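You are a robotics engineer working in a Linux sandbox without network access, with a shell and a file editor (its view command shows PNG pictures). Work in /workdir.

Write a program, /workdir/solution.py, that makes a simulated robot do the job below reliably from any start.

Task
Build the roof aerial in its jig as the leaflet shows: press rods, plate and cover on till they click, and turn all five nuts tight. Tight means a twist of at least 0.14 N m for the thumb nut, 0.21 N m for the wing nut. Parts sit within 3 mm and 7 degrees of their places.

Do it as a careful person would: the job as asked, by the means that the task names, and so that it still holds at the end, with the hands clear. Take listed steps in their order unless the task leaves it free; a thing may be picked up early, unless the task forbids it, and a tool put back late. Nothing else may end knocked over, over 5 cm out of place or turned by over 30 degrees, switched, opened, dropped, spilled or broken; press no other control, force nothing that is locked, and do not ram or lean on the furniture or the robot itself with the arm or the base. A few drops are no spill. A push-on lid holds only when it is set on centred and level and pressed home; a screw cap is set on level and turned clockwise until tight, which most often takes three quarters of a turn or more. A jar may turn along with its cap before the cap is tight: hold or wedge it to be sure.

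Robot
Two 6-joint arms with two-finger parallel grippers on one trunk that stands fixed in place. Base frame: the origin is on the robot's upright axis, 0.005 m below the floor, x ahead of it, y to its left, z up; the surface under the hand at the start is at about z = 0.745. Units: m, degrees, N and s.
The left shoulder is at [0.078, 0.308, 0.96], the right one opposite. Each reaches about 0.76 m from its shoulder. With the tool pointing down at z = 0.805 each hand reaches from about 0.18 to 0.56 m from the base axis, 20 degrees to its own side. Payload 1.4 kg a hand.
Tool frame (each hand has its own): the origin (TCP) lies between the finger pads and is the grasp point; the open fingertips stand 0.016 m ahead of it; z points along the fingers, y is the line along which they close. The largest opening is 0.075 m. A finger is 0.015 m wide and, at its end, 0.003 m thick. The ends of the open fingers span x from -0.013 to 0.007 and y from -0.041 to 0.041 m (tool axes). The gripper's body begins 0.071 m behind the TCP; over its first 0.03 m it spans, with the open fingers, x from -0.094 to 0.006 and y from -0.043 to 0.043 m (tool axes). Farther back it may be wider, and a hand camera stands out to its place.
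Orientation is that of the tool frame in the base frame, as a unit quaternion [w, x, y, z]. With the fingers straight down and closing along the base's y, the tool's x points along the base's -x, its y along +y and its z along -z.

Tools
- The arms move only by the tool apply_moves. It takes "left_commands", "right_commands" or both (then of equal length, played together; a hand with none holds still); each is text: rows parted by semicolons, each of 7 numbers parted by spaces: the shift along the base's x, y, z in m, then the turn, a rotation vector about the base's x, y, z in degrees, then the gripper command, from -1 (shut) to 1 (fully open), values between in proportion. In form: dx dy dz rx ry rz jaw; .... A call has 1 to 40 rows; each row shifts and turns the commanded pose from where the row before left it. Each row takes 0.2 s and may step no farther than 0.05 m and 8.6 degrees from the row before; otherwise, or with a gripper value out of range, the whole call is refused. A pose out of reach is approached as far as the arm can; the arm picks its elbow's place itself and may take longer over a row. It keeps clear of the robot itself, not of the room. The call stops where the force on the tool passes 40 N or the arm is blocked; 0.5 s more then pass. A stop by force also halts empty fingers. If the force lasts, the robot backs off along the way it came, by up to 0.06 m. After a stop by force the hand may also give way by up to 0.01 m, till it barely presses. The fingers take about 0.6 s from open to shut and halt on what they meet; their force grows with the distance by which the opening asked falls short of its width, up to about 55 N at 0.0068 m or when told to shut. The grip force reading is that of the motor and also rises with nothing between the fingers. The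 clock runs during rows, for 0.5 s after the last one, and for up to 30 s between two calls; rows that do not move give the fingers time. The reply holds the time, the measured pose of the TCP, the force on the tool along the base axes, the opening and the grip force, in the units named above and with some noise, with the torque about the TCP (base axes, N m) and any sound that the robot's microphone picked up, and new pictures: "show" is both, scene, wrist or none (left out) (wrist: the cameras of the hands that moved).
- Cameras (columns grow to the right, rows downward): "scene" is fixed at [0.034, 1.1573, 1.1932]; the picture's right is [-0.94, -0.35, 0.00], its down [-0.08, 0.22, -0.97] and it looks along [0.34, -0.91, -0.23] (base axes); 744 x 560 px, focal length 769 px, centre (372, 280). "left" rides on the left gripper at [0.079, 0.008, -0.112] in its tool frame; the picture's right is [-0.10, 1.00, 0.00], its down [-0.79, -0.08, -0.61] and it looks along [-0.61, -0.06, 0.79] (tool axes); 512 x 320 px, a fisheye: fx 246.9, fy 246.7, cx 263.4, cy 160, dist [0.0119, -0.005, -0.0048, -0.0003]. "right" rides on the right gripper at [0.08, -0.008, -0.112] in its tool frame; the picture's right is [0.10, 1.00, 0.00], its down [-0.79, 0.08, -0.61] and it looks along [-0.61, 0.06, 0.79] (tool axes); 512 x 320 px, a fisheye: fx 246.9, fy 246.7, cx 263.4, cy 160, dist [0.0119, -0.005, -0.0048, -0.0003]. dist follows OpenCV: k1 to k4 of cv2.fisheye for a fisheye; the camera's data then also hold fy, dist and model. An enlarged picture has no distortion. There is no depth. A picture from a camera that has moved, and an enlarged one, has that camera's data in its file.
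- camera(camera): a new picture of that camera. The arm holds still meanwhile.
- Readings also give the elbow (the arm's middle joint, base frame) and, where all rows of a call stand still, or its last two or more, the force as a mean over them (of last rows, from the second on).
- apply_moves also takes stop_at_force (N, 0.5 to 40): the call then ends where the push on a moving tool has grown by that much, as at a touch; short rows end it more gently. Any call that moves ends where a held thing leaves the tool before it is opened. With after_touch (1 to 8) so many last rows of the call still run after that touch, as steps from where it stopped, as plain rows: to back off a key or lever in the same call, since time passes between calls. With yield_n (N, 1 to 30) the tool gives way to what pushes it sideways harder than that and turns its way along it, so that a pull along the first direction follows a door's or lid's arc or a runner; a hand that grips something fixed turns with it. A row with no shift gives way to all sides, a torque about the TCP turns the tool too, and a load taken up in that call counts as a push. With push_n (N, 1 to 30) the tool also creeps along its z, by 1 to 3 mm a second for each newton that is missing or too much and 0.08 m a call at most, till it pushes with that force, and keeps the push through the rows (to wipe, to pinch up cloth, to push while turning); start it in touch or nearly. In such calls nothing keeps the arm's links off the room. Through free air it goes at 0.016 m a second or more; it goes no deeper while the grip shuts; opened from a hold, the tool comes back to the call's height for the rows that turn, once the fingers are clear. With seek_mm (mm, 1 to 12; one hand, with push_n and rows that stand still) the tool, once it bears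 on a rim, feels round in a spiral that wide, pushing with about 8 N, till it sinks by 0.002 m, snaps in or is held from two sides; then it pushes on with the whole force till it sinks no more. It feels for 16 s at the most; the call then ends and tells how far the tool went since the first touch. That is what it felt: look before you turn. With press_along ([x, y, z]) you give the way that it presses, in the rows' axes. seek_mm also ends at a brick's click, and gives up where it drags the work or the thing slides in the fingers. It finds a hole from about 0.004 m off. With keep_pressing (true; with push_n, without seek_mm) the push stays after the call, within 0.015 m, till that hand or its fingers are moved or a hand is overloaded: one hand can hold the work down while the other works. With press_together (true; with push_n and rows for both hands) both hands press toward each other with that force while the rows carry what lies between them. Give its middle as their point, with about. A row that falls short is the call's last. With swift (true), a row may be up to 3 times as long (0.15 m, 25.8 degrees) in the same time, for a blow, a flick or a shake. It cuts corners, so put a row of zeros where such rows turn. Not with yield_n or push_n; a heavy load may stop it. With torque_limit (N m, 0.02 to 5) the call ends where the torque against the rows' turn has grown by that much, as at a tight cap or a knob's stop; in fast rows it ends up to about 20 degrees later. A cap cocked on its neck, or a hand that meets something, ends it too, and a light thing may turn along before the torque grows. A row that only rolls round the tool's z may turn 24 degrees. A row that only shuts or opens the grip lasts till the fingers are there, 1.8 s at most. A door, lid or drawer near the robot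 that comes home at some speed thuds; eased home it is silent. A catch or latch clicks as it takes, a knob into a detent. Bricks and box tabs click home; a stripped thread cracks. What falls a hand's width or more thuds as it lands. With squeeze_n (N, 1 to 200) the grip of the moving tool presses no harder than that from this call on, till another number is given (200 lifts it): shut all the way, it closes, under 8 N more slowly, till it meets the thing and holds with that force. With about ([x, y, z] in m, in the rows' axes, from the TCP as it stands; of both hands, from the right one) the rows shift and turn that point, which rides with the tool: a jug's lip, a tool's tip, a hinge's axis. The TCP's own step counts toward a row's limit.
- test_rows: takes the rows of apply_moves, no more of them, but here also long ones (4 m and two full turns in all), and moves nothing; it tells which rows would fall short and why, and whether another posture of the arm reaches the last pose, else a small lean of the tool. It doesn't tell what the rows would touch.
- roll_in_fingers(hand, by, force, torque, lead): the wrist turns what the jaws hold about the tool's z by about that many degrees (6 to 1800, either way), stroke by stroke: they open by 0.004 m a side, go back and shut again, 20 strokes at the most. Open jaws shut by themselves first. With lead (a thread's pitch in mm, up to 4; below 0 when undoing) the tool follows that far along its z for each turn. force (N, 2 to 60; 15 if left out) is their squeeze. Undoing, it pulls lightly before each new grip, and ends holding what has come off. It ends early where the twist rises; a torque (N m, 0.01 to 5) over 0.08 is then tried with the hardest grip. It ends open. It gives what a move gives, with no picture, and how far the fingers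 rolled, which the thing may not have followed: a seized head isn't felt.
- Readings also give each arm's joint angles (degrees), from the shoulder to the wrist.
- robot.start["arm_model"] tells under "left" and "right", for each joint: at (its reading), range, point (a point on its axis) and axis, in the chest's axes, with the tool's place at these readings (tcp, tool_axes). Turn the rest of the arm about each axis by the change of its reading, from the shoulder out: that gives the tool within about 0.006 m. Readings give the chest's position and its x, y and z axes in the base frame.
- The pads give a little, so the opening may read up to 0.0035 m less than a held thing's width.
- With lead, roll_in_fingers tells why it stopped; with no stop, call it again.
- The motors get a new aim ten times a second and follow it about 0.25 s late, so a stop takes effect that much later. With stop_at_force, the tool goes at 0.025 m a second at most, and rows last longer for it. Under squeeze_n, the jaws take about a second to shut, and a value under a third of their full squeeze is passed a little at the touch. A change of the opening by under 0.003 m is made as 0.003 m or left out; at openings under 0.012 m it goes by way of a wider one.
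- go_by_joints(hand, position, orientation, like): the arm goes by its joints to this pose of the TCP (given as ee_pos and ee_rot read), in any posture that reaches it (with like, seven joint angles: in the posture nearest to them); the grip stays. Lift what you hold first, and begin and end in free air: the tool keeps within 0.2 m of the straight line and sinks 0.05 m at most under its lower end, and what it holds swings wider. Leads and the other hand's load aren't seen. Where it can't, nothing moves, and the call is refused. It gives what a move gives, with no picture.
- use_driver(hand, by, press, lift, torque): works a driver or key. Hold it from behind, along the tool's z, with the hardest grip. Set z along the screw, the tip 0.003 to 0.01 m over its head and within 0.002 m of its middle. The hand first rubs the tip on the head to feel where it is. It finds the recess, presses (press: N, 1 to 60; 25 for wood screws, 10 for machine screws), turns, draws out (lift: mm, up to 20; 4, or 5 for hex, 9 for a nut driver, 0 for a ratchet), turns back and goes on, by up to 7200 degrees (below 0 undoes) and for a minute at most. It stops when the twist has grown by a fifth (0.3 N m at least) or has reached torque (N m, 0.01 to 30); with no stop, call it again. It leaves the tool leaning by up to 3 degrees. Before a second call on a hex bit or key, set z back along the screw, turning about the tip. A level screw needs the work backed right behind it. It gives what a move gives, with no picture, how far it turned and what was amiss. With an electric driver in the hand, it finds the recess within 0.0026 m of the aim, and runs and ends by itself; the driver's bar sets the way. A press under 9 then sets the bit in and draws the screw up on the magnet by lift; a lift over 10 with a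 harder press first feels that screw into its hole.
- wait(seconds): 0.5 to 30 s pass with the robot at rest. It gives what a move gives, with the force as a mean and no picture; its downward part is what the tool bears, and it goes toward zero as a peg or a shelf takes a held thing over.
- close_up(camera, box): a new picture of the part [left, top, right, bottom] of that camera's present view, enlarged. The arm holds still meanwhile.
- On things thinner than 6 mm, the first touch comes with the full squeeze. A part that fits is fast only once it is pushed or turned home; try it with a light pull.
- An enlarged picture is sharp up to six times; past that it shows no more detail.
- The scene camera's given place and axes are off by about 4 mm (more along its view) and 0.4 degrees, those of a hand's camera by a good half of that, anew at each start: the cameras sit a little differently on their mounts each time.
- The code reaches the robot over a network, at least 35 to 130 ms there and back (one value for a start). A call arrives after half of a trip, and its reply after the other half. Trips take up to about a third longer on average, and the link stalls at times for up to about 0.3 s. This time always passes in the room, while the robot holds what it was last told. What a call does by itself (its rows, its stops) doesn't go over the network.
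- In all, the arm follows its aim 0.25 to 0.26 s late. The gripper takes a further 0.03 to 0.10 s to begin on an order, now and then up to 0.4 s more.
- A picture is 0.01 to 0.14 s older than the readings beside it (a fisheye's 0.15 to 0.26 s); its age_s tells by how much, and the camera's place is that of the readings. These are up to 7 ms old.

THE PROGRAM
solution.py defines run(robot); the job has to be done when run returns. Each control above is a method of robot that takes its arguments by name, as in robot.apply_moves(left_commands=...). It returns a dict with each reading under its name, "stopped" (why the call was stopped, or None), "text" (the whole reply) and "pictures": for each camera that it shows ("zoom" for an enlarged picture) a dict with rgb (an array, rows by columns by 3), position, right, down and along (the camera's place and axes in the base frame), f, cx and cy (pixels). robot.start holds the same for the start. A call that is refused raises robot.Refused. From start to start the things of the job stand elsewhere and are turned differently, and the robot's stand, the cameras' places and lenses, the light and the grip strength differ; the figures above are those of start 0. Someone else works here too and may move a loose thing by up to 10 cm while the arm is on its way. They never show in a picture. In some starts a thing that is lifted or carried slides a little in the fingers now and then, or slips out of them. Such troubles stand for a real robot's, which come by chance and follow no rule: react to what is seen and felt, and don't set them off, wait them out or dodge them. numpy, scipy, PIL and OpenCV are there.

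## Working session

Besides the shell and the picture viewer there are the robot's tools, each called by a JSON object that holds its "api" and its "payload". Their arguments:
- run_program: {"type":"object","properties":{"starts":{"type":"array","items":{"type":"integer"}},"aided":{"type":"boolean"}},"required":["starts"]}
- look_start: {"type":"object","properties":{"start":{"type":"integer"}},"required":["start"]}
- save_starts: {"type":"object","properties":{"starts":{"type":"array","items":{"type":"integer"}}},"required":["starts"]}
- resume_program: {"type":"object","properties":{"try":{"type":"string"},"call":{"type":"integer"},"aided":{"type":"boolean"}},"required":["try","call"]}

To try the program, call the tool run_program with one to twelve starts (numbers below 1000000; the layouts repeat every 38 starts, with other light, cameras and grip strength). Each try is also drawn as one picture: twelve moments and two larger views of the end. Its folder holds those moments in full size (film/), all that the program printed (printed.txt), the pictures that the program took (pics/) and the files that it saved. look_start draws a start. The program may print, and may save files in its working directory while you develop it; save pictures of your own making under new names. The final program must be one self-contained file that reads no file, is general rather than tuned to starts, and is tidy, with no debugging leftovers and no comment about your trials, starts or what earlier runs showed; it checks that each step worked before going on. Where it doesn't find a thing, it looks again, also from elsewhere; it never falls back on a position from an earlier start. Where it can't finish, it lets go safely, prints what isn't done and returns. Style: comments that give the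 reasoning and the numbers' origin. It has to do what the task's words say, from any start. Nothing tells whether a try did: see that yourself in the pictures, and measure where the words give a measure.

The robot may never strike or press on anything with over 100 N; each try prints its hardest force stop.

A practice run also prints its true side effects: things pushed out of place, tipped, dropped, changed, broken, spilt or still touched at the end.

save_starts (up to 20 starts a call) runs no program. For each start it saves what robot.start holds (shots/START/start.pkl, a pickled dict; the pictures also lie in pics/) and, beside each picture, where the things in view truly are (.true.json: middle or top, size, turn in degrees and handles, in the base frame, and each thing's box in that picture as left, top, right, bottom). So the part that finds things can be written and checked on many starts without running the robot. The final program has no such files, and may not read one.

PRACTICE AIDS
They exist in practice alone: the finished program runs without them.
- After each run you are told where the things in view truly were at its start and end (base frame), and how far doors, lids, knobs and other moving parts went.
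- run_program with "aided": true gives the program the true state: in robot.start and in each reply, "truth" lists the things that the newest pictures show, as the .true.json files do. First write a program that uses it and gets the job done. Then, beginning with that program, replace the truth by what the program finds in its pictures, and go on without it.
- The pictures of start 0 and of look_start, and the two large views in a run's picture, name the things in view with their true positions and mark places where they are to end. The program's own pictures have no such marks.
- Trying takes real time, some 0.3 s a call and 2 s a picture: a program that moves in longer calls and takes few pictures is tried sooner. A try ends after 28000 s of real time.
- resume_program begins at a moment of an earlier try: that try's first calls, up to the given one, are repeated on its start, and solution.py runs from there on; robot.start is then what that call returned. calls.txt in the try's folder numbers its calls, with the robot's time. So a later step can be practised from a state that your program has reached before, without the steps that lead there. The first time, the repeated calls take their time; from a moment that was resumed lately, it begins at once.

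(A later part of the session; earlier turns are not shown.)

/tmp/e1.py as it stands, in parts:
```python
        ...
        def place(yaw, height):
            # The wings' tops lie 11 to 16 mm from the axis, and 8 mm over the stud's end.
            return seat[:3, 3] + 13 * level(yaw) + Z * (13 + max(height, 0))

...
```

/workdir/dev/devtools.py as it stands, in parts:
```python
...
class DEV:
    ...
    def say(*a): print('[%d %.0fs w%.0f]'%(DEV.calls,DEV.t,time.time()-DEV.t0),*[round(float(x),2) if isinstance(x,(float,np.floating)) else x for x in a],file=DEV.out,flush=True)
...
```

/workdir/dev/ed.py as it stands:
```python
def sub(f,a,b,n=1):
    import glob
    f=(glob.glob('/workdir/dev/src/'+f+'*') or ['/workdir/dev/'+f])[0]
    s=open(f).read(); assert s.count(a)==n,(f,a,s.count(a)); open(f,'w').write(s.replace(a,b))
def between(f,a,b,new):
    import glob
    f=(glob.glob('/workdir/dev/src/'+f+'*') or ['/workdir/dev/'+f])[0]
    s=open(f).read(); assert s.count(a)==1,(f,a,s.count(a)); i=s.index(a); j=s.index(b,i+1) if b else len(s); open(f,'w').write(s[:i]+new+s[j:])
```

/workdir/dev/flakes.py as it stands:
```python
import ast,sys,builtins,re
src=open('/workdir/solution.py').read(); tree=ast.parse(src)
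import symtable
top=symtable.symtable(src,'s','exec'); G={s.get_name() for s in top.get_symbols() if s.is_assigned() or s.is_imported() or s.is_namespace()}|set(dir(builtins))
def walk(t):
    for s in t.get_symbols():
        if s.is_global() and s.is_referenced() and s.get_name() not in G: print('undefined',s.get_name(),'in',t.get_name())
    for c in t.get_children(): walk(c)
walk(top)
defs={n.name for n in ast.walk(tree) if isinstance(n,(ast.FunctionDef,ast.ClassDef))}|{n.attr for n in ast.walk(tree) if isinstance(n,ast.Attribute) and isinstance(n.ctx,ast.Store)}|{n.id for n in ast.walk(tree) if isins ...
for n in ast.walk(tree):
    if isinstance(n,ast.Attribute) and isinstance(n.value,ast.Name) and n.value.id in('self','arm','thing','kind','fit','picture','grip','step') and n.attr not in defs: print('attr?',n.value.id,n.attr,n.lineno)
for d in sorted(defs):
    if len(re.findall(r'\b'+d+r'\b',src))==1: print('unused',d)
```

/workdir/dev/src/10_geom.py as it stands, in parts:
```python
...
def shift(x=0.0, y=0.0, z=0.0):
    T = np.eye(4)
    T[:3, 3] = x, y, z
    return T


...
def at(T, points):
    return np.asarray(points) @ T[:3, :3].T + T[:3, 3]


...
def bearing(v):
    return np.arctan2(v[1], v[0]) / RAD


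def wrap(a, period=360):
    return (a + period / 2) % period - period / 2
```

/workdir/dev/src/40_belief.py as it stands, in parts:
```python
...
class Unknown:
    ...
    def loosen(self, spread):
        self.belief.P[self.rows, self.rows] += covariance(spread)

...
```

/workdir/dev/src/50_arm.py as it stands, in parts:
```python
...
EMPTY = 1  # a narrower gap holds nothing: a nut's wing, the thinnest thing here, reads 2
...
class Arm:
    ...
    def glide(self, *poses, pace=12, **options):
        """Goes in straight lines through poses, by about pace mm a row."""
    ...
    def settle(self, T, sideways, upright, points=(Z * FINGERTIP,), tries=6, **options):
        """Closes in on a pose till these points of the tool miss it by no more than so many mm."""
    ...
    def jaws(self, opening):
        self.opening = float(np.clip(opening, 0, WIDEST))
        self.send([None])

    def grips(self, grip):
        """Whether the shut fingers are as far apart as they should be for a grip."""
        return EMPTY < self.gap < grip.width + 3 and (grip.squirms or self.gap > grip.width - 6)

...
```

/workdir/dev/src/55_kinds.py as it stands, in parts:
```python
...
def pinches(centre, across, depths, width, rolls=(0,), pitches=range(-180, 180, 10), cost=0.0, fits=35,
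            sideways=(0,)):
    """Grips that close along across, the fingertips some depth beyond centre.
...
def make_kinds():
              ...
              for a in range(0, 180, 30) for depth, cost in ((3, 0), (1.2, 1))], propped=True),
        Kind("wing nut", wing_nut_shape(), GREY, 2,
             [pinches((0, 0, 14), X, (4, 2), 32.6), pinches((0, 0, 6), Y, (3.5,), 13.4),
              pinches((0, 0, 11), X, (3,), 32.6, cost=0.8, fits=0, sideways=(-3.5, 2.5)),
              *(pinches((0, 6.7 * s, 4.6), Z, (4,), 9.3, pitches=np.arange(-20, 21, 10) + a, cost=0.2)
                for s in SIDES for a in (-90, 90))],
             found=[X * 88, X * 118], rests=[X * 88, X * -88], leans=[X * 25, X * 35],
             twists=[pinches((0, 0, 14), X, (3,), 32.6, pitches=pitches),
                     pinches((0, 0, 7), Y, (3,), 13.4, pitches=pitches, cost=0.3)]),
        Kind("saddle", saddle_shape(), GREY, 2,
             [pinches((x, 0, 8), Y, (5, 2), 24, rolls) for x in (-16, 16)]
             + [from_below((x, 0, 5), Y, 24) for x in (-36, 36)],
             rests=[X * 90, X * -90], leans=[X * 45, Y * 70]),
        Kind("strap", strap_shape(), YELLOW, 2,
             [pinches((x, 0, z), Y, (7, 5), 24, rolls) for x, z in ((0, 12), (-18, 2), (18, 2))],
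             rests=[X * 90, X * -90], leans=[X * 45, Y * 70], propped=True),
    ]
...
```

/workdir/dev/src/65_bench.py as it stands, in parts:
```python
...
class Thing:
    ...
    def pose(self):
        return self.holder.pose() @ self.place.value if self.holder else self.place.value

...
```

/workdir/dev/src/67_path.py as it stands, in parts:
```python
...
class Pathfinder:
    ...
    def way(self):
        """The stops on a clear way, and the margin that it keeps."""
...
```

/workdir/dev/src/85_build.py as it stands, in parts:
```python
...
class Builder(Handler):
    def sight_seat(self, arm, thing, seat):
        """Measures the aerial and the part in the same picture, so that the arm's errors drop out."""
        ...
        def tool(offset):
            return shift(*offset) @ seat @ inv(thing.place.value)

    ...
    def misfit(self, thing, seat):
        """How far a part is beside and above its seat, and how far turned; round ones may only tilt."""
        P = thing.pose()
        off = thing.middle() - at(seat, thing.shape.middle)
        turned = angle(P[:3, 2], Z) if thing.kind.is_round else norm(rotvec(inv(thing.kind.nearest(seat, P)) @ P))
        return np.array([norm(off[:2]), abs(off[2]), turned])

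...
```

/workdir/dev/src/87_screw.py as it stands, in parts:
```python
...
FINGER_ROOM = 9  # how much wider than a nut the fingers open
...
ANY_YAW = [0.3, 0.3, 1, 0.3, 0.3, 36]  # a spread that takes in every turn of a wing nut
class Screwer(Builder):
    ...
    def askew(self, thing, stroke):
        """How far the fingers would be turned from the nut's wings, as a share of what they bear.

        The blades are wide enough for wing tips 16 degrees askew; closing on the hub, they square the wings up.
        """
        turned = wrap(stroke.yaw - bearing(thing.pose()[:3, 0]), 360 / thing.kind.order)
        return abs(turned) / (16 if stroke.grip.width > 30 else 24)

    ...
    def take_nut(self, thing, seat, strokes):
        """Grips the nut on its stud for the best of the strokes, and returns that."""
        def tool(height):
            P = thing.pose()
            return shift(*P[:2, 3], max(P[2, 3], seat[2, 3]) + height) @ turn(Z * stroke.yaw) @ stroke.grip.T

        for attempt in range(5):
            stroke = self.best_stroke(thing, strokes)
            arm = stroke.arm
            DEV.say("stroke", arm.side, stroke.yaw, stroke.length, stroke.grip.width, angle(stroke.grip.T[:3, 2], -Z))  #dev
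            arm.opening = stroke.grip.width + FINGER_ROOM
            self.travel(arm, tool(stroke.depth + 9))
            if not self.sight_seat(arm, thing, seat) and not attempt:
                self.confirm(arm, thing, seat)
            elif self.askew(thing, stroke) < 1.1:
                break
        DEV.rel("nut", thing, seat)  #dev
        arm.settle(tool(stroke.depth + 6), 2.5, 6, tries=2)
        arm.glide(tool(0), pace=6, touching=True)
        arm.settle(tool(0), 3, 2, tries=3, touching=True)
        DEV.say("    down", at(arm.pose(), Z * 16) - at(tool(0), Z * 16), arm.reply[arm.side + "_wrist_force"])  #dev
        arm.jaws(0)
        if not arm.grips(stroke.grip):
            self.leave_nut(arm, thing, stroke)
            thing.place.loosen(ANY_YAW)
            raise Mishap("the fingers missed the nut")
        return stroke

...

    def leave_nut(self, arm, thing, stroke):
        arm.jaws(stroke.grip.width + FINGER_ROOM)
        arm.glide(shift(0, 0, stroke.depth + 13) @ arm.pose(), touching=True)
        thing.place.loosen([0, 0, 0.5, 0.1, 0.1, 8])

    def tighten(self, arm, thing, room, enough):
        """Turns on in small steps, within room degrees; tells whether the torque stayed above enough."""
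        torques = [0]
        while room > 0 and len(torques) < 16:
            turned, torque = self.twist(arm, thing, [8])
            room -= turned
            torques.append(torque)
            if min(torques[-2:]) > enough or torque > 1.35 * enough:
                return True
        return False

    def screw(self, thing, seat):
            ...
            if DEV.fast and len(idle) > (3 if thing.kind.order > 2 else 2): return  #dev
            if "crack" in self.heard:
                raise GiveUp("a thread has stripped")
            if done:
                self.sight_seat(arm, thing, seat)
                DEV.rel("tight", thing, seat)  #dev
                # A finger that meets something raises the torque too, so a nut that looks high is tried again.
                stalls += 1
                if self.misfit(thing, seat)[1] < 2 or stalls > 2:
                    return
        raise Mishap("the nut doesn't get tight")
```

```bash
cd /workdir/dev && grep -n "by_corner" src/55_kinds.py && grep -n "deeper\|ANY_YAW" src/*.py; cat src/70_plan.py
```

```text
44:def by_corner(grip):
149:             twists=[map(by_corner, pinches((0, 0, 12), X, (0,), 22.4, pitches=pitches))]),
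src/80_handle.py:52:        # A picture tells a part's distance least well, so after a miss the fingers go deeper.
src/87_screw.py:12:ANY_YAW = [0.3, 0.3, 1, 0.3, 0.3, 36]  # a spread that takes in every turn of a wing nut
src/87_screw.py:74:            thing.place.loosen(ANY_YAW)
# ----------------------------------------------------------------------------
# Choosing arms and grips. A part that lies on its side or too far off is first
# set down on the mat, once or twice, till one grip suits both it and its seat.
# ----------------------------------------------------------------------------

STANDOFF = 38  # mm short of a grip, from where the camera sees the part past the fingers
Move = namedtuple("Move", "arm grip target final")


class Planner:
    """Plans for one part. The parts of the coming steps count as standing in their seats."""

    def __init__(self, bench, thing, seats=(), coming=()):
        self.bench, self.thing, self.seats, self.coming = bench, thing, list(seats), coming
        self.cloud = np.vstack([bench.cloud(but=thing)] + [at(s.seat, bench.kinds[s.kind].shape.cloud) for s in coming])
        self.grips = list(thing.kind.grips)

    def opening(self, arm, P, grip):
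        """How wide to open round the part at pose P, and a cost for how tight it is there."""
        bench, T = self.bench, P @ grip.T
        floor, cloud = 0, self.cloud[norm(self.cloud - T[:3, 3], axis=1) < 230]
        if at(P, self.thing.shape.corners)[:, 2].min() < -2:
            # Past the mat's edge a part lies lower, and there so may the fingers.
            floor = min(0, at(P, self.thing.shape.middle)[2] - 8)
            ground = T[:3, 3] * [1, 1, 0] + np.mgrid[-50:51:2, -50:51:2, 0:1].reshape(3, -1).T
            cloud = np.r_[cloud, ground[over_mat(ground, 4)]]
        back = T @ shift(0, 0, -STANDOFF)
        spare = min(bench.elbow_room(arm, W, self.cloud) for W in (T, back))
        if spare > 0:
            shut = bench.clearance(T, grip.width, cloud, floor)
            if shut > 0 and bench.clearance(back, grip.width + 14, cloud, floor) > 3:
                for side, cost in ((7, 0), (4.5, 0.15), (3, 0.5)):
                    room = min(shut, bench.clearance(T, grip.width + 2 * side, cloud, floor))
                    if room > (0 if side == 3 else min(shut - 0.3, 1.5)):
                        cost += 0.5 * np.exp(-room / 1.5) + np.exp(-spare / 8)
                        return min(grip.width + 2 * side, WIDEST), cost
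        return grip.width + 6, np.inf

    def pick_cost(self, arm, grip):
        """A cost for how tight it is to grip the part where it lies, infinite if it couldn't be drawn away."""
        P = self.thing.pose()
        cost = self.opening(arm, P, grip)[1]
        free = np.isfinite(cost) and self.bench.way_out(P @ grip.T, grip.width, self.cloud, self.thing, -0.5)
        return cost if free else np.inf

    def costs(self, poses, allowed=True):
        """By pose of the part, arm and grip: how awkward it is for the arm alone."""
        grips = np.array([g.T for g in self.grips])
        own = np.array([g.cost for g in self.grips])
        table = np.full((len(poses), 2, len(grips)), np.inf, np.float32)
        hands = np.array([at(g.T, hand_points(round(g.width) + 5)) for g in self.grips])
        above = {}
        for row, P in zip(table, poses):
            key = tuple(P[2].round(3))
            if key not in above:
                floor = min(0, at(P, self.thing.shape.corners)[:, 2].min())
                above[key] = np.flatnonzero(((hands @ P[2, :3]).min(1) + P[2, 3] > floor) & allowed)
            T = P @ grips[above[key]]
            raised = shift(0, 0, STANDOFF) @ T @ shift(0, 0, -8)
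            lean = np.arccos(-T[:, 2, 2].clip(-1, 1)) / RAD
            # What has gone wrong once is done a little differently the next time.
            stale = sum(0.5 * np.exp(-(((T - W) / [0.7, 0.7, 0.7, 25]) ** 2).sum((1, 2))) for W in self.bench.tried)
            for cells, arm in zip(row, self.bench.arms):
                cells[above[key]] = (0.5 + stale + own[above[key]] / 2 + (lean / 55) ** 2 + lean / 200
                                     + np.maximum(self.bench.reach_cost(arm, T),
                                                  self.bench.reach_cost(arm, raised)))
        return table.reshape(len(poses), -1)

    def odd_grips(self, draws=300000):
        """Grips that reach the part as it lies, for when none of the usual ones does.

        Some are the usual ones, turned and shifted a little; the others are drawn wholly at random.
        """
        P, kind = self.thing.pose(), self.thing.kind
        random = np.random.default_rng(len(self.bench.eyes))
        varied = []
        for k in random.integers(len(kind.grips), size=draws // 10):
            grip, (yaw, *jitter) = kind.grips[k], random.uniform(-1, 1, 7) * [15 * kind.is_round, 1, 0, 1, 7, 5, 0]
            T = turn(Z * yaw) @ grip.T @ shift(0, 0, 12) @ nudge(np.array(jitter)) @ shift(0, 0, -12)
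            varied.append(Grip(T, grip.width, grip.cost + 0.3 + abs(jitter[3]) / 5))
        T = np.tile(np.eye(4), (draws, 1, 1))
        T[:, :3, :3] = Rotation.random(draws, random).as_matrix()
        on_blade = random.uniform([-5, 0, 7], [4, 0, 13.5], (draws, 3))
        T[:, :3, 3] = random.choice(kind.shape.cloud, draws) - np.einsum("nij,nj->ni", T[:, :3, :3], on_blade)
        T = T[((P @ T)[:, 2, :3] @ PALM.corners.T).min(1) + (P @ T)[:, 2, 3] > 5]
        for arm in self.bench.arms:
            strain = self.bench.reach_cost(arm, P @ [grip.T for grip in varied])
            for grips in (map(kind.closed, itertools.compress(varied, np.isfinite(strain))),
                          map(kind.holding, T[np.isfinite(self.bench.reach_cost(arm, P @ T))][:6000])):
                grips = sorted(filter(None, grips), key=lambda grip: grip.cost)
                yield from itertools.islice((g for g in grips if np.isfinite(self.pick_cost(arm, g))), 60)

    def spots(self, odd_rests=()):
        """Poses in which the part may be let go on the mat, and for each the one it then takes."""
        bench, kind = self.bench, self.thing.kind
        pitch, corner = 5, -MAT - 150
        cells = np.mgrid[corner[0]:-corner[0]:pitch, corner[1]:-corner[1]:pitch].transpose(1, 2, 0)
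        free = KDTree(np.r_[self.cloud, bench.rests][:, :2]).query(cells)[0]
        free = np.minimum(free, (MAT - abs(cells)).min(2) + 20)
        grid = cells[::2, ::2][(abs(cells[::2, ::2]) < MAT - 20).all(2)]
        # A hand is freest 370 mm from its shoulder, and away from the trunk.
        strain = [(abs(norm(grid - arm.stand()[:2, 3], axis=1) - 370) - 40).clip(0) for arm in bench.arms]
        strain = np.array(strain + [np.maximum(*strain)]) + (300 - at(bench.stand.value, grid @ np.eye(2, 3))[:, 0]).clip(0)
        poses, becomes = [], []
        rests = kind.rests if self.thing.holder or self.thing.pose()[2, 2] < 0.9 else kind.rests[:1]
        for yaw, (k, rest) in itertools.product(range(0, 360, 30), enumerate([*rests, *odd_rests])):
            ground = turn(Z * yaw) @ shift(*-at(rest, kind.shape.middle) * [1, 1, 0])
            outline = thinned(at(ground @ rest, kind.shape.cloud)[:, :2], 10)
            room = free[tuple(((grid[:, None] + outline - corner) / pitch).round().astype(int).T)].min(0)
            chosen = set()
            for merit in np.where(room > 12, room.clip(None, 50) - 0.2 * strain, -np.inf):
                for _ in range(4):
                    chosen |= {merit.argmax()} if np.isfinite(merit.max()) else set()
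                    merit[norm(grid - grid[merit.argmax()], axis=1) < 70] = -np.inf
            for spot, lying in itertools.product(grid[list(chosen)], [rest] + kind.leanings * (k == 0)):
                becomes.append(len(poses) if lying is rest else becomes[-1])
                poses.append(shift(*spot) @ ground @ lying)
        return poses, becomes

    def route(self, spots=(), becomes=(), early=False):
        """The cost and the first move of the cheapest way to a seat.

        If early, that move is made before the coming steps, and so ends on the mat.
        Nearness to other things is slow to check, so that is done only along the way
        that looks cheapest, till one stands up to it.
        """
        thing, count = self.thing, len(self.grips)
        poses = [thing.pose(), *self.seats, *spots]
        first = 1 + len(self.seats)
        table = np.vstack([self.costs(poses[:1]), self.costs(self.seats, np.array([g.fits for g in self.grips]))]
                          + ([self.costs(spots)] if spots else []))
        becomes = np.r_[np.arange(first), np.array(becomes, int) + first]
        for row in np.flatnonzero(becomes != np.arange(len(poses))):
            table[row] += 0.25 + (angle(poses[row][:3, 2], Z) / 40) ** 4
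        for row in range(first, len(poses)):
            table[row] += sum(norm((poses[row] - end)[:2, 3]) for end in poses[:2]) / 3000
        checked = np.zeros(table.shape, bool)
        useful = np.flatnonzero(np.isfinite(table[1:]).any(0))
        if not len(useful):
            return np.inf, None
        table, checked = table[:, useful], checked[:, useful]

        now = Planner(self.bench, thing) if early else self

        def hold(column):
            side, index = divmod(useful[column], count)
            return self.bench.arms[side], self.grips[index]

        for _ in range(2000):
            # togo[k]: the cost from each pose to a seat in at most k moves.
            togo, held = [np.where((np.arange(len(poses)) < first) & (np.arange(len(poses)) > 0), 0, np.inf)], []
            for k in range(4 if spots else 1):
                if early and k == 3:
                    togo[-1][:first] = np.inf
                open_rows = np.isfinite(togo[-1][becomes])
                held.append((table[open_rows] + togo[-1][becomes][open_rows, None].astype(np.float32)).min(0))
                togo.append(np.minimum(togo[-1], (table + held[-1]).min(1)))
                cost, togo[-1][0] = togo[-1][0], np.inf
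            if not np.isfinite(cost):
                break
            row, cells = 0, []
            for after, carrying in zip(togo[-2::-1], held[::-1]):
                columns = np.argsort(table[row] + carrying)[:4]
                cells += [(row, c) for c in columns[::-1]]
                row = (table[:, columns[0]] + after[becomes]).argmin()
                cells.append((row, columns[0]))
                if row < first:
                    break
                row = becomes[row]
            if all(checked[cell] for cell in cells):
                row, column = cells[min(4, len(useful))]
                return cost, Move(*hold(column), poses[row], row < first)
            for row, column in cells:
                if not checked[row, column] and np.isfinite(table[row, column]):
                    arm, grip = hold(column)
                    table[row, column] += self.opening(arm, poses[row], grip)[1] if row else now.pick_cost(arm, grip)
                    if 0 < row < first:
                        # Over its seat, the part has to be in the camera's sight.
                        P = shift(0, 0, 12) @ poses[row]
                        table[row, column] += 4 * self.bench.screened(arm, P @ grip.T, at(P, thing.shape.middle), thing) ** 2
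                checked[row, column] = True
        return np.inf, None

    def nearest_spot(self):
        """The handiest pose on the mat for the part as it is held."""
        arm = self.thing.holder
        grip = Grip(inv(self.thing.place.value), arm.gap + 1, 0)
        self.grips = [grip]
        spots, _ = self.spots()
        # If the fingers reach below it, it has to fall the last bit.
        for height in (0, 4, 8, 16):
            poses = shift(0, 0, height) @ spots
            costs = self.costs(poses)[:, self.bench.arms.index(arm)]
            for k in np.argsort(costs)[:np.isfinite(costs).sum()]:
                if np.isfinite(self.opening(arm, poses[k], grip)[1]):
                    return poses[k]
        raise GiveUp("no room to put down the " + self.thing.kind.name)

    def pushes(self):
        """Shifts by which the part can slide to more open ground, the best first."""
        thing, merits = self.thing, {}
        own, others, ground = at(thing.pose(), thing.shape.cloud), KDTree(self.cloud), KDTree(self.cloud[:, :2])
        least = min(others.query(own)[0].min(), 2)
        for a in range(0, 360, 15):
            for far in range(0, 90, 4):
                moved = own + far * level(a)
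                if far > 4 and (others.query(moved)[0].min() < least or (abs(moved.mean(0)[:2]) > MAT - 20).any()):
                    break
                room = ground.query(moved[:, :2])[0].clip(0, 30)
                strain = min(abs(norm(moved.mean(0)[:2] - arm.stand()[:2, 3]) - 370) for arm in self.bench.arms)
                merits[a, far] = room.mean() + room.min() - (strain / 45) ** 2 - far / 10
        return [far * level(a) for a, far in sorted(merits, key=merits.get, reverse=True)
                if far % 12 == 0 and merits[a, far] > merits[0, 0] + 2]

    def next_push(self):
        """An arm, a pose of its shut fingers behind the part, and the shift that pushes that into the open."""
        bench, own = self.bench, at(self.thing.pose(), self.thing.shape.cloud)
        cloud = self.cloud[norm(self.cloud - self.thing.middle(), axis=1) < 330]
        # The shut fingers just pass between two rods: edge on, in the very middle, and not right down.
        angles = itertools.chain(itertools.product(range(0, 360, 15), range(-45, 46, 15), range(-60, 61, 20), [0]),
                                 itertools.product((0, 180), range(-40, 41, 10), range(-12, 13, 2), (-6, -3, 0, 3, 6)))
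        turns = np.array([shift(0, aside) @ turn(Z * yaw) @ turn(Y * (180 + pitch)) @ turn(X * roll)
                          @ shift(0, 0, -FINGERTIP) for yaw, pitch, roll, aside in angles])
        turns[:, 2, 3] = own[:, 2].min() - (turns[:, 2, :3] @ hand_points(0)[hand_points(0)[:, 2] > 0].T).min(1)
        awkward = 2 * turns[:, 2, 2] + abs(turns[:, 1] @ [0, 0, FINGERTIP, 1]) / 6
        for (share, least), way in itertools.product(((0.3, 1), (0.65, -0.6)), self.pushes()):
            middle, ahead = np.r_[self.thing.middle()[:2], share * min(np.ptp(own[:, 2]), 14)], unit(way)
            astern = (own - middle)[abs((own - middle) @ np.cross(Z, ahead)) < 8] @ ahead
            poses = shift(*middle + ahead * (astern.min(initial=0) - 9)) @ turns
            costs = np.array([bench.reach_cost(arm, poses) + bench.reach_cost(arm, shift(*way) @ poses)
                              for arm in bench.arms]) + awkward
            for side, k in sorted(np.argwhere(np.isfinite(costs)), key=lambda cell: costs[tuple(cell)]):
                arm, T = bench.arms[side], poses[k]
                sweep = [shift(*way * t) @ T for t in (0, 1, 0.5, 0.25, 0.75)] + [T @ shift(0, 0, -15)]
                if (all(bench.clearance(W, 0, points, -1) > least for points in (cloud[::15], cloud) for W in sweep)
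                        and bench.clearance(T, 0, own, -99) > 1
                        and all(bench.elbow_room(arm, W, cloud) > 0 for W in sweep[:2])):
                    return arm, T, way
        raise Mishap("no finger reaches it")

    def next_move(self, early=False):
        cost, move = (np.inf, None) if early else self.route()
        # Two moves cost about 3 at the least.
        if cost > 3.5:
            cost, move = self.route(*self.spots(), early)
            if not move and not self.thing.holder and (early or not self.coming):
                self.grips += Planner(self.bench, self.thing).odd_grips()
                # Some of these can only put the part down the same way up as it lies now.
                as_it_lies = self.thing.kind.grounded(turn(rotvec(self.thing.pose())))
                cost, move = self.route(*self.spots([as_it_lies]), early)
        DEV.plan(self, cost, move)  #dev
        return cost, move
```

```bash
cd /workdir/dev && cat > e.py <<'E'
from ed import *
sub('55',"""                     pinches((0, 0, 7), Y, (3,), 13.4, pitches=pitches, cost=0.3)]),""",
"""                     map(by_corner, pinches((0, 0, 7.5), Y, (3,), 13.4, pitches=pitches, cost=0.3))]),""")
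sub('87','''        The blades are wide enough for wing tips 16 degrees askew; closing on the hub, they square the wings up.
        """
        turned = wrap(stroke.yaw - bearing(thing.pose()[:3, 0]), 360 / thing.kind.order)''',
'''        The blades are wide enough for wing tips 16 degrees askew; closing on the hub, they square the wings up.
        They had better be a little behind: ahead of the tips, their squeeze would undo the nut.
        """
        turned = wrap(stroke.yaw - 3 - bearing(thing.pose()[:3, 0]), 360 / thing.kind.order)''')
sub('87','''            if not self.sight_seat(arm, thing, seat) and not attempt:
                self.confirm''','''            if not self.sight_seat(arm, thing, seat) and not attempt:
                thing.place.loosen(ANY_YAW)
                self.confirm''')
sub('87','''        arm.glide(tool(0), pace=6, touching=True)
        arm.settle(tool(0), 3, 2, tries=3, touching=True)
        DEV.say("    down", at(arm.pose(), Z * 16) - at(tool(0), Z * 16), arm.reply[arm.side + "_wrist_force"])  #dev
''','''        # The fingers go deeper while there is room under the nut, and after they have slid off its top.
        T = tool(-np.clip((thing.pose() - seat)[2, 3], 0, 2) - 1.2 * min(thing.misses, 2))
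        arm.glide(T, pace=6, touching=True)
        arm.settle(T, 3, 2, tries=3, touching=True)
        DEV.say("    down", at(arm.pose(), Z * 16) - at(tool(0), Z * 16), arm.reply[arm.side + "_wrist_force"])  #dev
''')
sub('87','''            self.leave_nut(arm, thing, stroke)
            thing.place.loosen(ANY_YAW)
''','''            self.leave_nut(arm, thing, stroke)
''')
sub('87','''    def leave_nut(self, arm, thing, stroke):
        arm.jaws(stroke.grip.width + FINGER_ROOM)
        arm.glide(shift(0, 0, stroke.depth + 13) @ arm.pose(), touching=True)
        thing.place.loosen([0, 0, 0.5, 0.1, 0.1, 8])
''','''    def leave_nut(self, arm, thing, stroke):
        # Fingers that have lost their grip may have left the nut turned any way.
        thing.place.loosen([0, 0, 0.5, 0.1, 0.1, 8] if arm.grips(stroke.grip) else ANY_YAW)
        thing.misses += arm.gap < EMPTY
        arm.jaws(stroke.grip.width + FINGER_ROOM)
        arm.glide(shift(0, 0, stroke.depth + 14) @ arm.pose(), touching=True)
''')
sub('87','''        torques = [0]
        while room > 0 and len(torques) < 16:
            turned, torque''','''        torques, turned = [0], room
        # It is no use once the wrist is at its stop, or the fingers have slid off.
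        while min(room, turned) > 0.5 and arm.gap > EMPTY and len(torques) < 16:
            turned, torque''')
sub('87','self.misfit(thing, seat)[1] < 2 or','self.misfit(thing, seat)[1] < 1.5 or')
E
python e.py && python build.py final && python flakes.py; python build.py r7.py; cat r7.py; cat build.py
```

```text
2814 lines
attr? grip _replace 993
attr? picture get 400
attr? picture get 403
unused __array_ufunc__
unused __matmul__
unused __rmatmul__
unused run
2960 lines
def run(robot):
    DEV.out=open('out.txt','w')
    import traceback,glob
    b=Job(Spy(robot))
    C=eval(open('/workdir/dev/conf').read())
    DEV.fast=C.get('fast',False)
    try:
        if robot.start['time_s']>1:
            DEV.load(b,glob.glob('/workdir/runs/'+C['state'])[0])
            for a in b.arms: a.read(robot.start)
        else:
            b.find_jig(); b.search(); b.surveyed=True; DEV.check(b); DEV.save(b,'s')
        for k in range(sum(t.fitted for t in b.parts),C.get('last',20)):
            DEV.say('STEP',k,STEPS[k].kind); DEV.limit=time.time()+C.get('limit',1500)
            b.take_step(STEPS[k:])
            DEV.save(b,'k%d'%k)
        b.leave()
        DEV.say('FINISHED')
    except Exception: DEV.say(traceback.format_exc()); DEV.save(b,'x')
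import glob,sys,re
def source(dev=True):
    s=''.join(open(f).read() for f in sorted(glob.glob('/workdir/dev/src/*.py')))
    if dev: return s+open('/workdir/dev/devtools.py').read()
    return ''.join(l for l in s.splitlines(True) if not l.rstrip().endswith('#dev')).rstrip()+'\n'
if __name__=='__main__':
    s=source(False) if sys.argv[1]=='final' else source()+open('/workdir/dev/'+sys.argv[1]).read()
    compile(s,'s','exec'); open('/workdir/solution.py','w').write(s); print(len(s.splitlines()),'lines')
```

{"api": "run_program", "payload": {"starts": [82,90,91,93,94,114,115,116,117,118,119,125], "aided": true}}

```text
start 82: the simulator could not run this start; take another

start 90: the simulator could not run this start; take another

start 91: the simulator could not run this start; take another

start 93: the simulator could not run this start; take another

start 94: the simulator could not run this start; take another

start 114: the simulator could not run this start; take another

start 115: the simulator could not run this start; take another

start 116: the simulator could not run this start; take another

start 117: the simulator could not run this start; take another

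start 118: the simulator could not run this start; take another

start 119: the simulator could not run this start; take another

start 125: the simulator could not run this start; take another
```

```bash
ls -dt /workdir/runs/* | head -15; ls -la /workdir/runs/055* 2>/dev/null | head -30; df -h /workdir /tmp | cat; du -sh /workdir/runs; free -g
```

```text
/workdir/runs/055_start93
/workdir/runs/055_start91
/workdir/runs/055_start90
/workdir/runs/055_start94
/workdir/runs/055_start114
/workdir/runs/055_start82
/workdir/runs/055_start117
/workdir/runs/055_start125
/workdir/runs/055_start116
/workdir/runs/055_start119
/workdir/runs/055_start115
/workdir/runs/055_start118
/workdir/runs/054_start76
/workdir/runs/054_start87
/workdir/runs/054_start80
/workdir/runs/055_start114:
total 5224
drwxr-xr-x   4 agent agent   4096 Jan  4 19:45 .
drwxr-xr-x 127 agent agent   4096 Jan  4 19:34 ..
drwxr-xr-x   2 agent agent   4096 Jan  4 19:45 .link
-rw-r--r--   1 agent agent  60422 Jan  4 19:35 f0004_001_roughjig.jpg
-rw-r--r--   1 agent agent  65464 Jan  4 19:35 f0005_002_jig.jpg
-rw-r--r--   1 agent agent  51057 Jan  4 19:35 f0006_003_fingers.jpg
-rw-r--r--   1 agent agent  56017 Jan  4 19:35 f0007_004_fingers.jpg
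-rw-r--r--   1 agent agent  56789 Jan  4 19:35 f0010_005_roughjig.jpg
-rw-r--r--   1 agent agent  71439 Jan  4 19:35 f0011_006_jig.jpg
-rw-r--r--   1 agent agent  58467 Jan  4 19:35 f0012_007_fingers.jpg
-rw-r--r--   1 agent agent  56500 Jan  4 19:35 f0013_008_fingers.jpg
-rw-r--r--   1 agent agent  69624 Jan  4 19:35 f0016_009_jig.jpg
-rw-r--r--   1 agent agent  54462 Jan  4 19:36 f0018_010_B18mediumrod.jpg
-rw-r--r--   1 agent agent  61688 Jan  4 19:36 f0019_011_B83cover.jpg
-rw-r--r--   1 agent agent  78093 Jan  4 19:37 f0020_012_B77plate.jpg
-rw-r--r--   1 agent agent  44221 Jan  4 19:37 f0021_013_B80thumbnut.jpg
-rw-r--r--   1 agent agent  47674 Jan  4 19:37 f0022_014_B47wingnut.jpg
-rw-r--r--   1 agent agent  81975 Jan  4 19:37 f0024_015_jig.jpg
-rw-r--r--   1 agent agent  60647 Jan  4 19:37 f0026_016_B81balun.jpg
-rw-r--r--   1 agent agent  57101 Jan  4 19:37 f0027_017_B47wingnut.jpg
-rw-r--r--   1 agent agent  50243 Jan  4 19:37 f0028_018_B44thumbnut.jpg
-rw-r--r--   1 agent agent  75077 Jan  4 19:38 f0030_019_jig.jpg
-rw-r--r--   1 agent agent  71686 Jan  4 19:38 f0032_020_B57strap.jpg
-rw-r--r--   1 agent agent  70500 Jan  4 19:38 f0034_021_jig.jpg
-rw-r--r--   1 agent agent  60899 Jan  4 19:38 f0036_022_B76shortrod.jpg
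-rw-r--r--   1 agent agent  58850 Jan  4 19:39 f0037_023_B78mediumrod.jpg
-rw-r--r--   1 agent agent  61216 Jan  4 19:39 f0038_024_B57longrod.jpg
-rw-r--r--   1 agent agent  60773 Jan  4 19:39 f0039_025_B74longrod.jpg
Filesystem      Size  Used Avail Use% Mounted on
/dev/vda        252G   12G   70G  15% /
/dev/vda        252G   12G   70G  15% /
9.9G	/workdir/runs
               total        used        free      shared  buff/cache   available
Mem:               3           0           2           0           0           3
Swap:              0           0           0
```

```bash
cd /workdir/runs; for d in 055*; do echo "$d $(stat -c %y $d/out.txt | cut -c12-19) $(tail -1 $d/out.txt | sed 's/  */ /g' | cut -c1-130)"; done; ls -la 055_start114 | grep -v "jpg$"; ls -la 055_start114/.link | head; ps aux | grep -c "[s]olution"; ps aux --sort=-rss | head -5 | cut -c1-160
```

```text
055_start114 19:45:16 [101 145s w652] blob 65 [ 22. -430.] 98 None [('reflector', 0.77, 676, 98, 0), ('saddle', 0.49, 465), ('balun', 0.46, 317)]
055_start115 19:45:13 [118 183s w663] swing left 1 22
055_start116 19:45:24 [100 161s w674] swing right 1 22
055_start117 19:45:11 [138 193s w650] settle 0 [ 0.1 -0.4 1. ]
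055_start118 19:45:39 [93 134s w660] swing right 1 22
055_start119 19:45:02 [120 187s w638] settle 0 [-0.1 -0.7 0.9]
055_start125 19:45:10 [89 156s w631] blob 55 [ 120. -465.] 73 None [('dipole', 0.38, 449, 86, 57), ('reflector', 0.31, 675)]
055_start82 19:45:17 [94 149s w667] swing right 1 22
055_start90 19:45:18 [103 169s w668] blob 61 [ -25. -319.] 116 None [('dipole', 0.81, 477, 99, 0), ('balun', 0.5, 329), ('washer', 0.47, 142)]
055_start91 19:45:20 [68 129s w640] blob 48 [-145. 495.] 0 None [('long rod', 0.25, 87, 100, 100)]
055_start93 19:45:21 [76 146s w657] swing right 1 22
055_start94 19:45:18 [84 141s w637] blob 54 [ 75. -342.] 113 None [('dipole', 0.81, 456, 99, 0), ('cover', 0.57, 436), ('plate', 0.53, 531)]
total 5224
drwxr-xr-x   4 agent agent   4096 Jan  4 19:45 .
drwxr-xr-x 127 agent agent   4096 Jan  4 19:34 ..
drwxr-xr-x   2 agent agent   4096 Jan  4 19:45 .link
-rw-r--r--   1 agent agent   8812 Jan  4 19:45 out.txt
drwxr-xr-x   2 agent agent   4096 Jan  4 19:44 pics
-rw-r--r--   1 agent agent      0 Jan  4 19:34 printed.txt
-rw-r--r--   1 agent agent 153976 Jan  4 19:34 solution.py
total 832
drwxr-xr-x 2 agent agent 4096 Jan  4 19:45 .
drwxr-xr-x 4 agent agent 4096 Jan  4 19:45 ..
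-rw-r--r-- 1 agent agent 5438 Jan  1  1970 answer0
-rw-r--r-- 1 agent agent 4026 Jan  1  1970 answer1
-rw-r--r-- 1 agent agent 2445 Jan  1  1970 answer10
-rw-r--r-- 1 agent agent 2523 Jan  1  1970 answer100
-rw-r--r-- 1 agent agent 2523 Jan  1  1970 answer101
-rw-r--r-- 1 agent agent 2523 Jan  1  1970 answer11
-rw-r--r-- 1 agent agent 2523 Jan  1  1970 answer12
0
USER       PID %CPU %MEM    VSZ   RSS TTY      STAT START   TIME COMMAND
root         1  0.4  0.3  69132 15788 ?        S<Ll Jan03   5:51 /process_api --firecracker-init --addr 0.0.0.0:2024 --max-ws-buffer-size 32768 --block-local-co
agent      450  0.0  0.1   6136  5192 ?        Ss   Jan03   0:01 bash /dev/fd/3
agent    18646  0.0  0.1   7112  4240 ?        R    19:45   0:00 ps aux --sort=-rss
```

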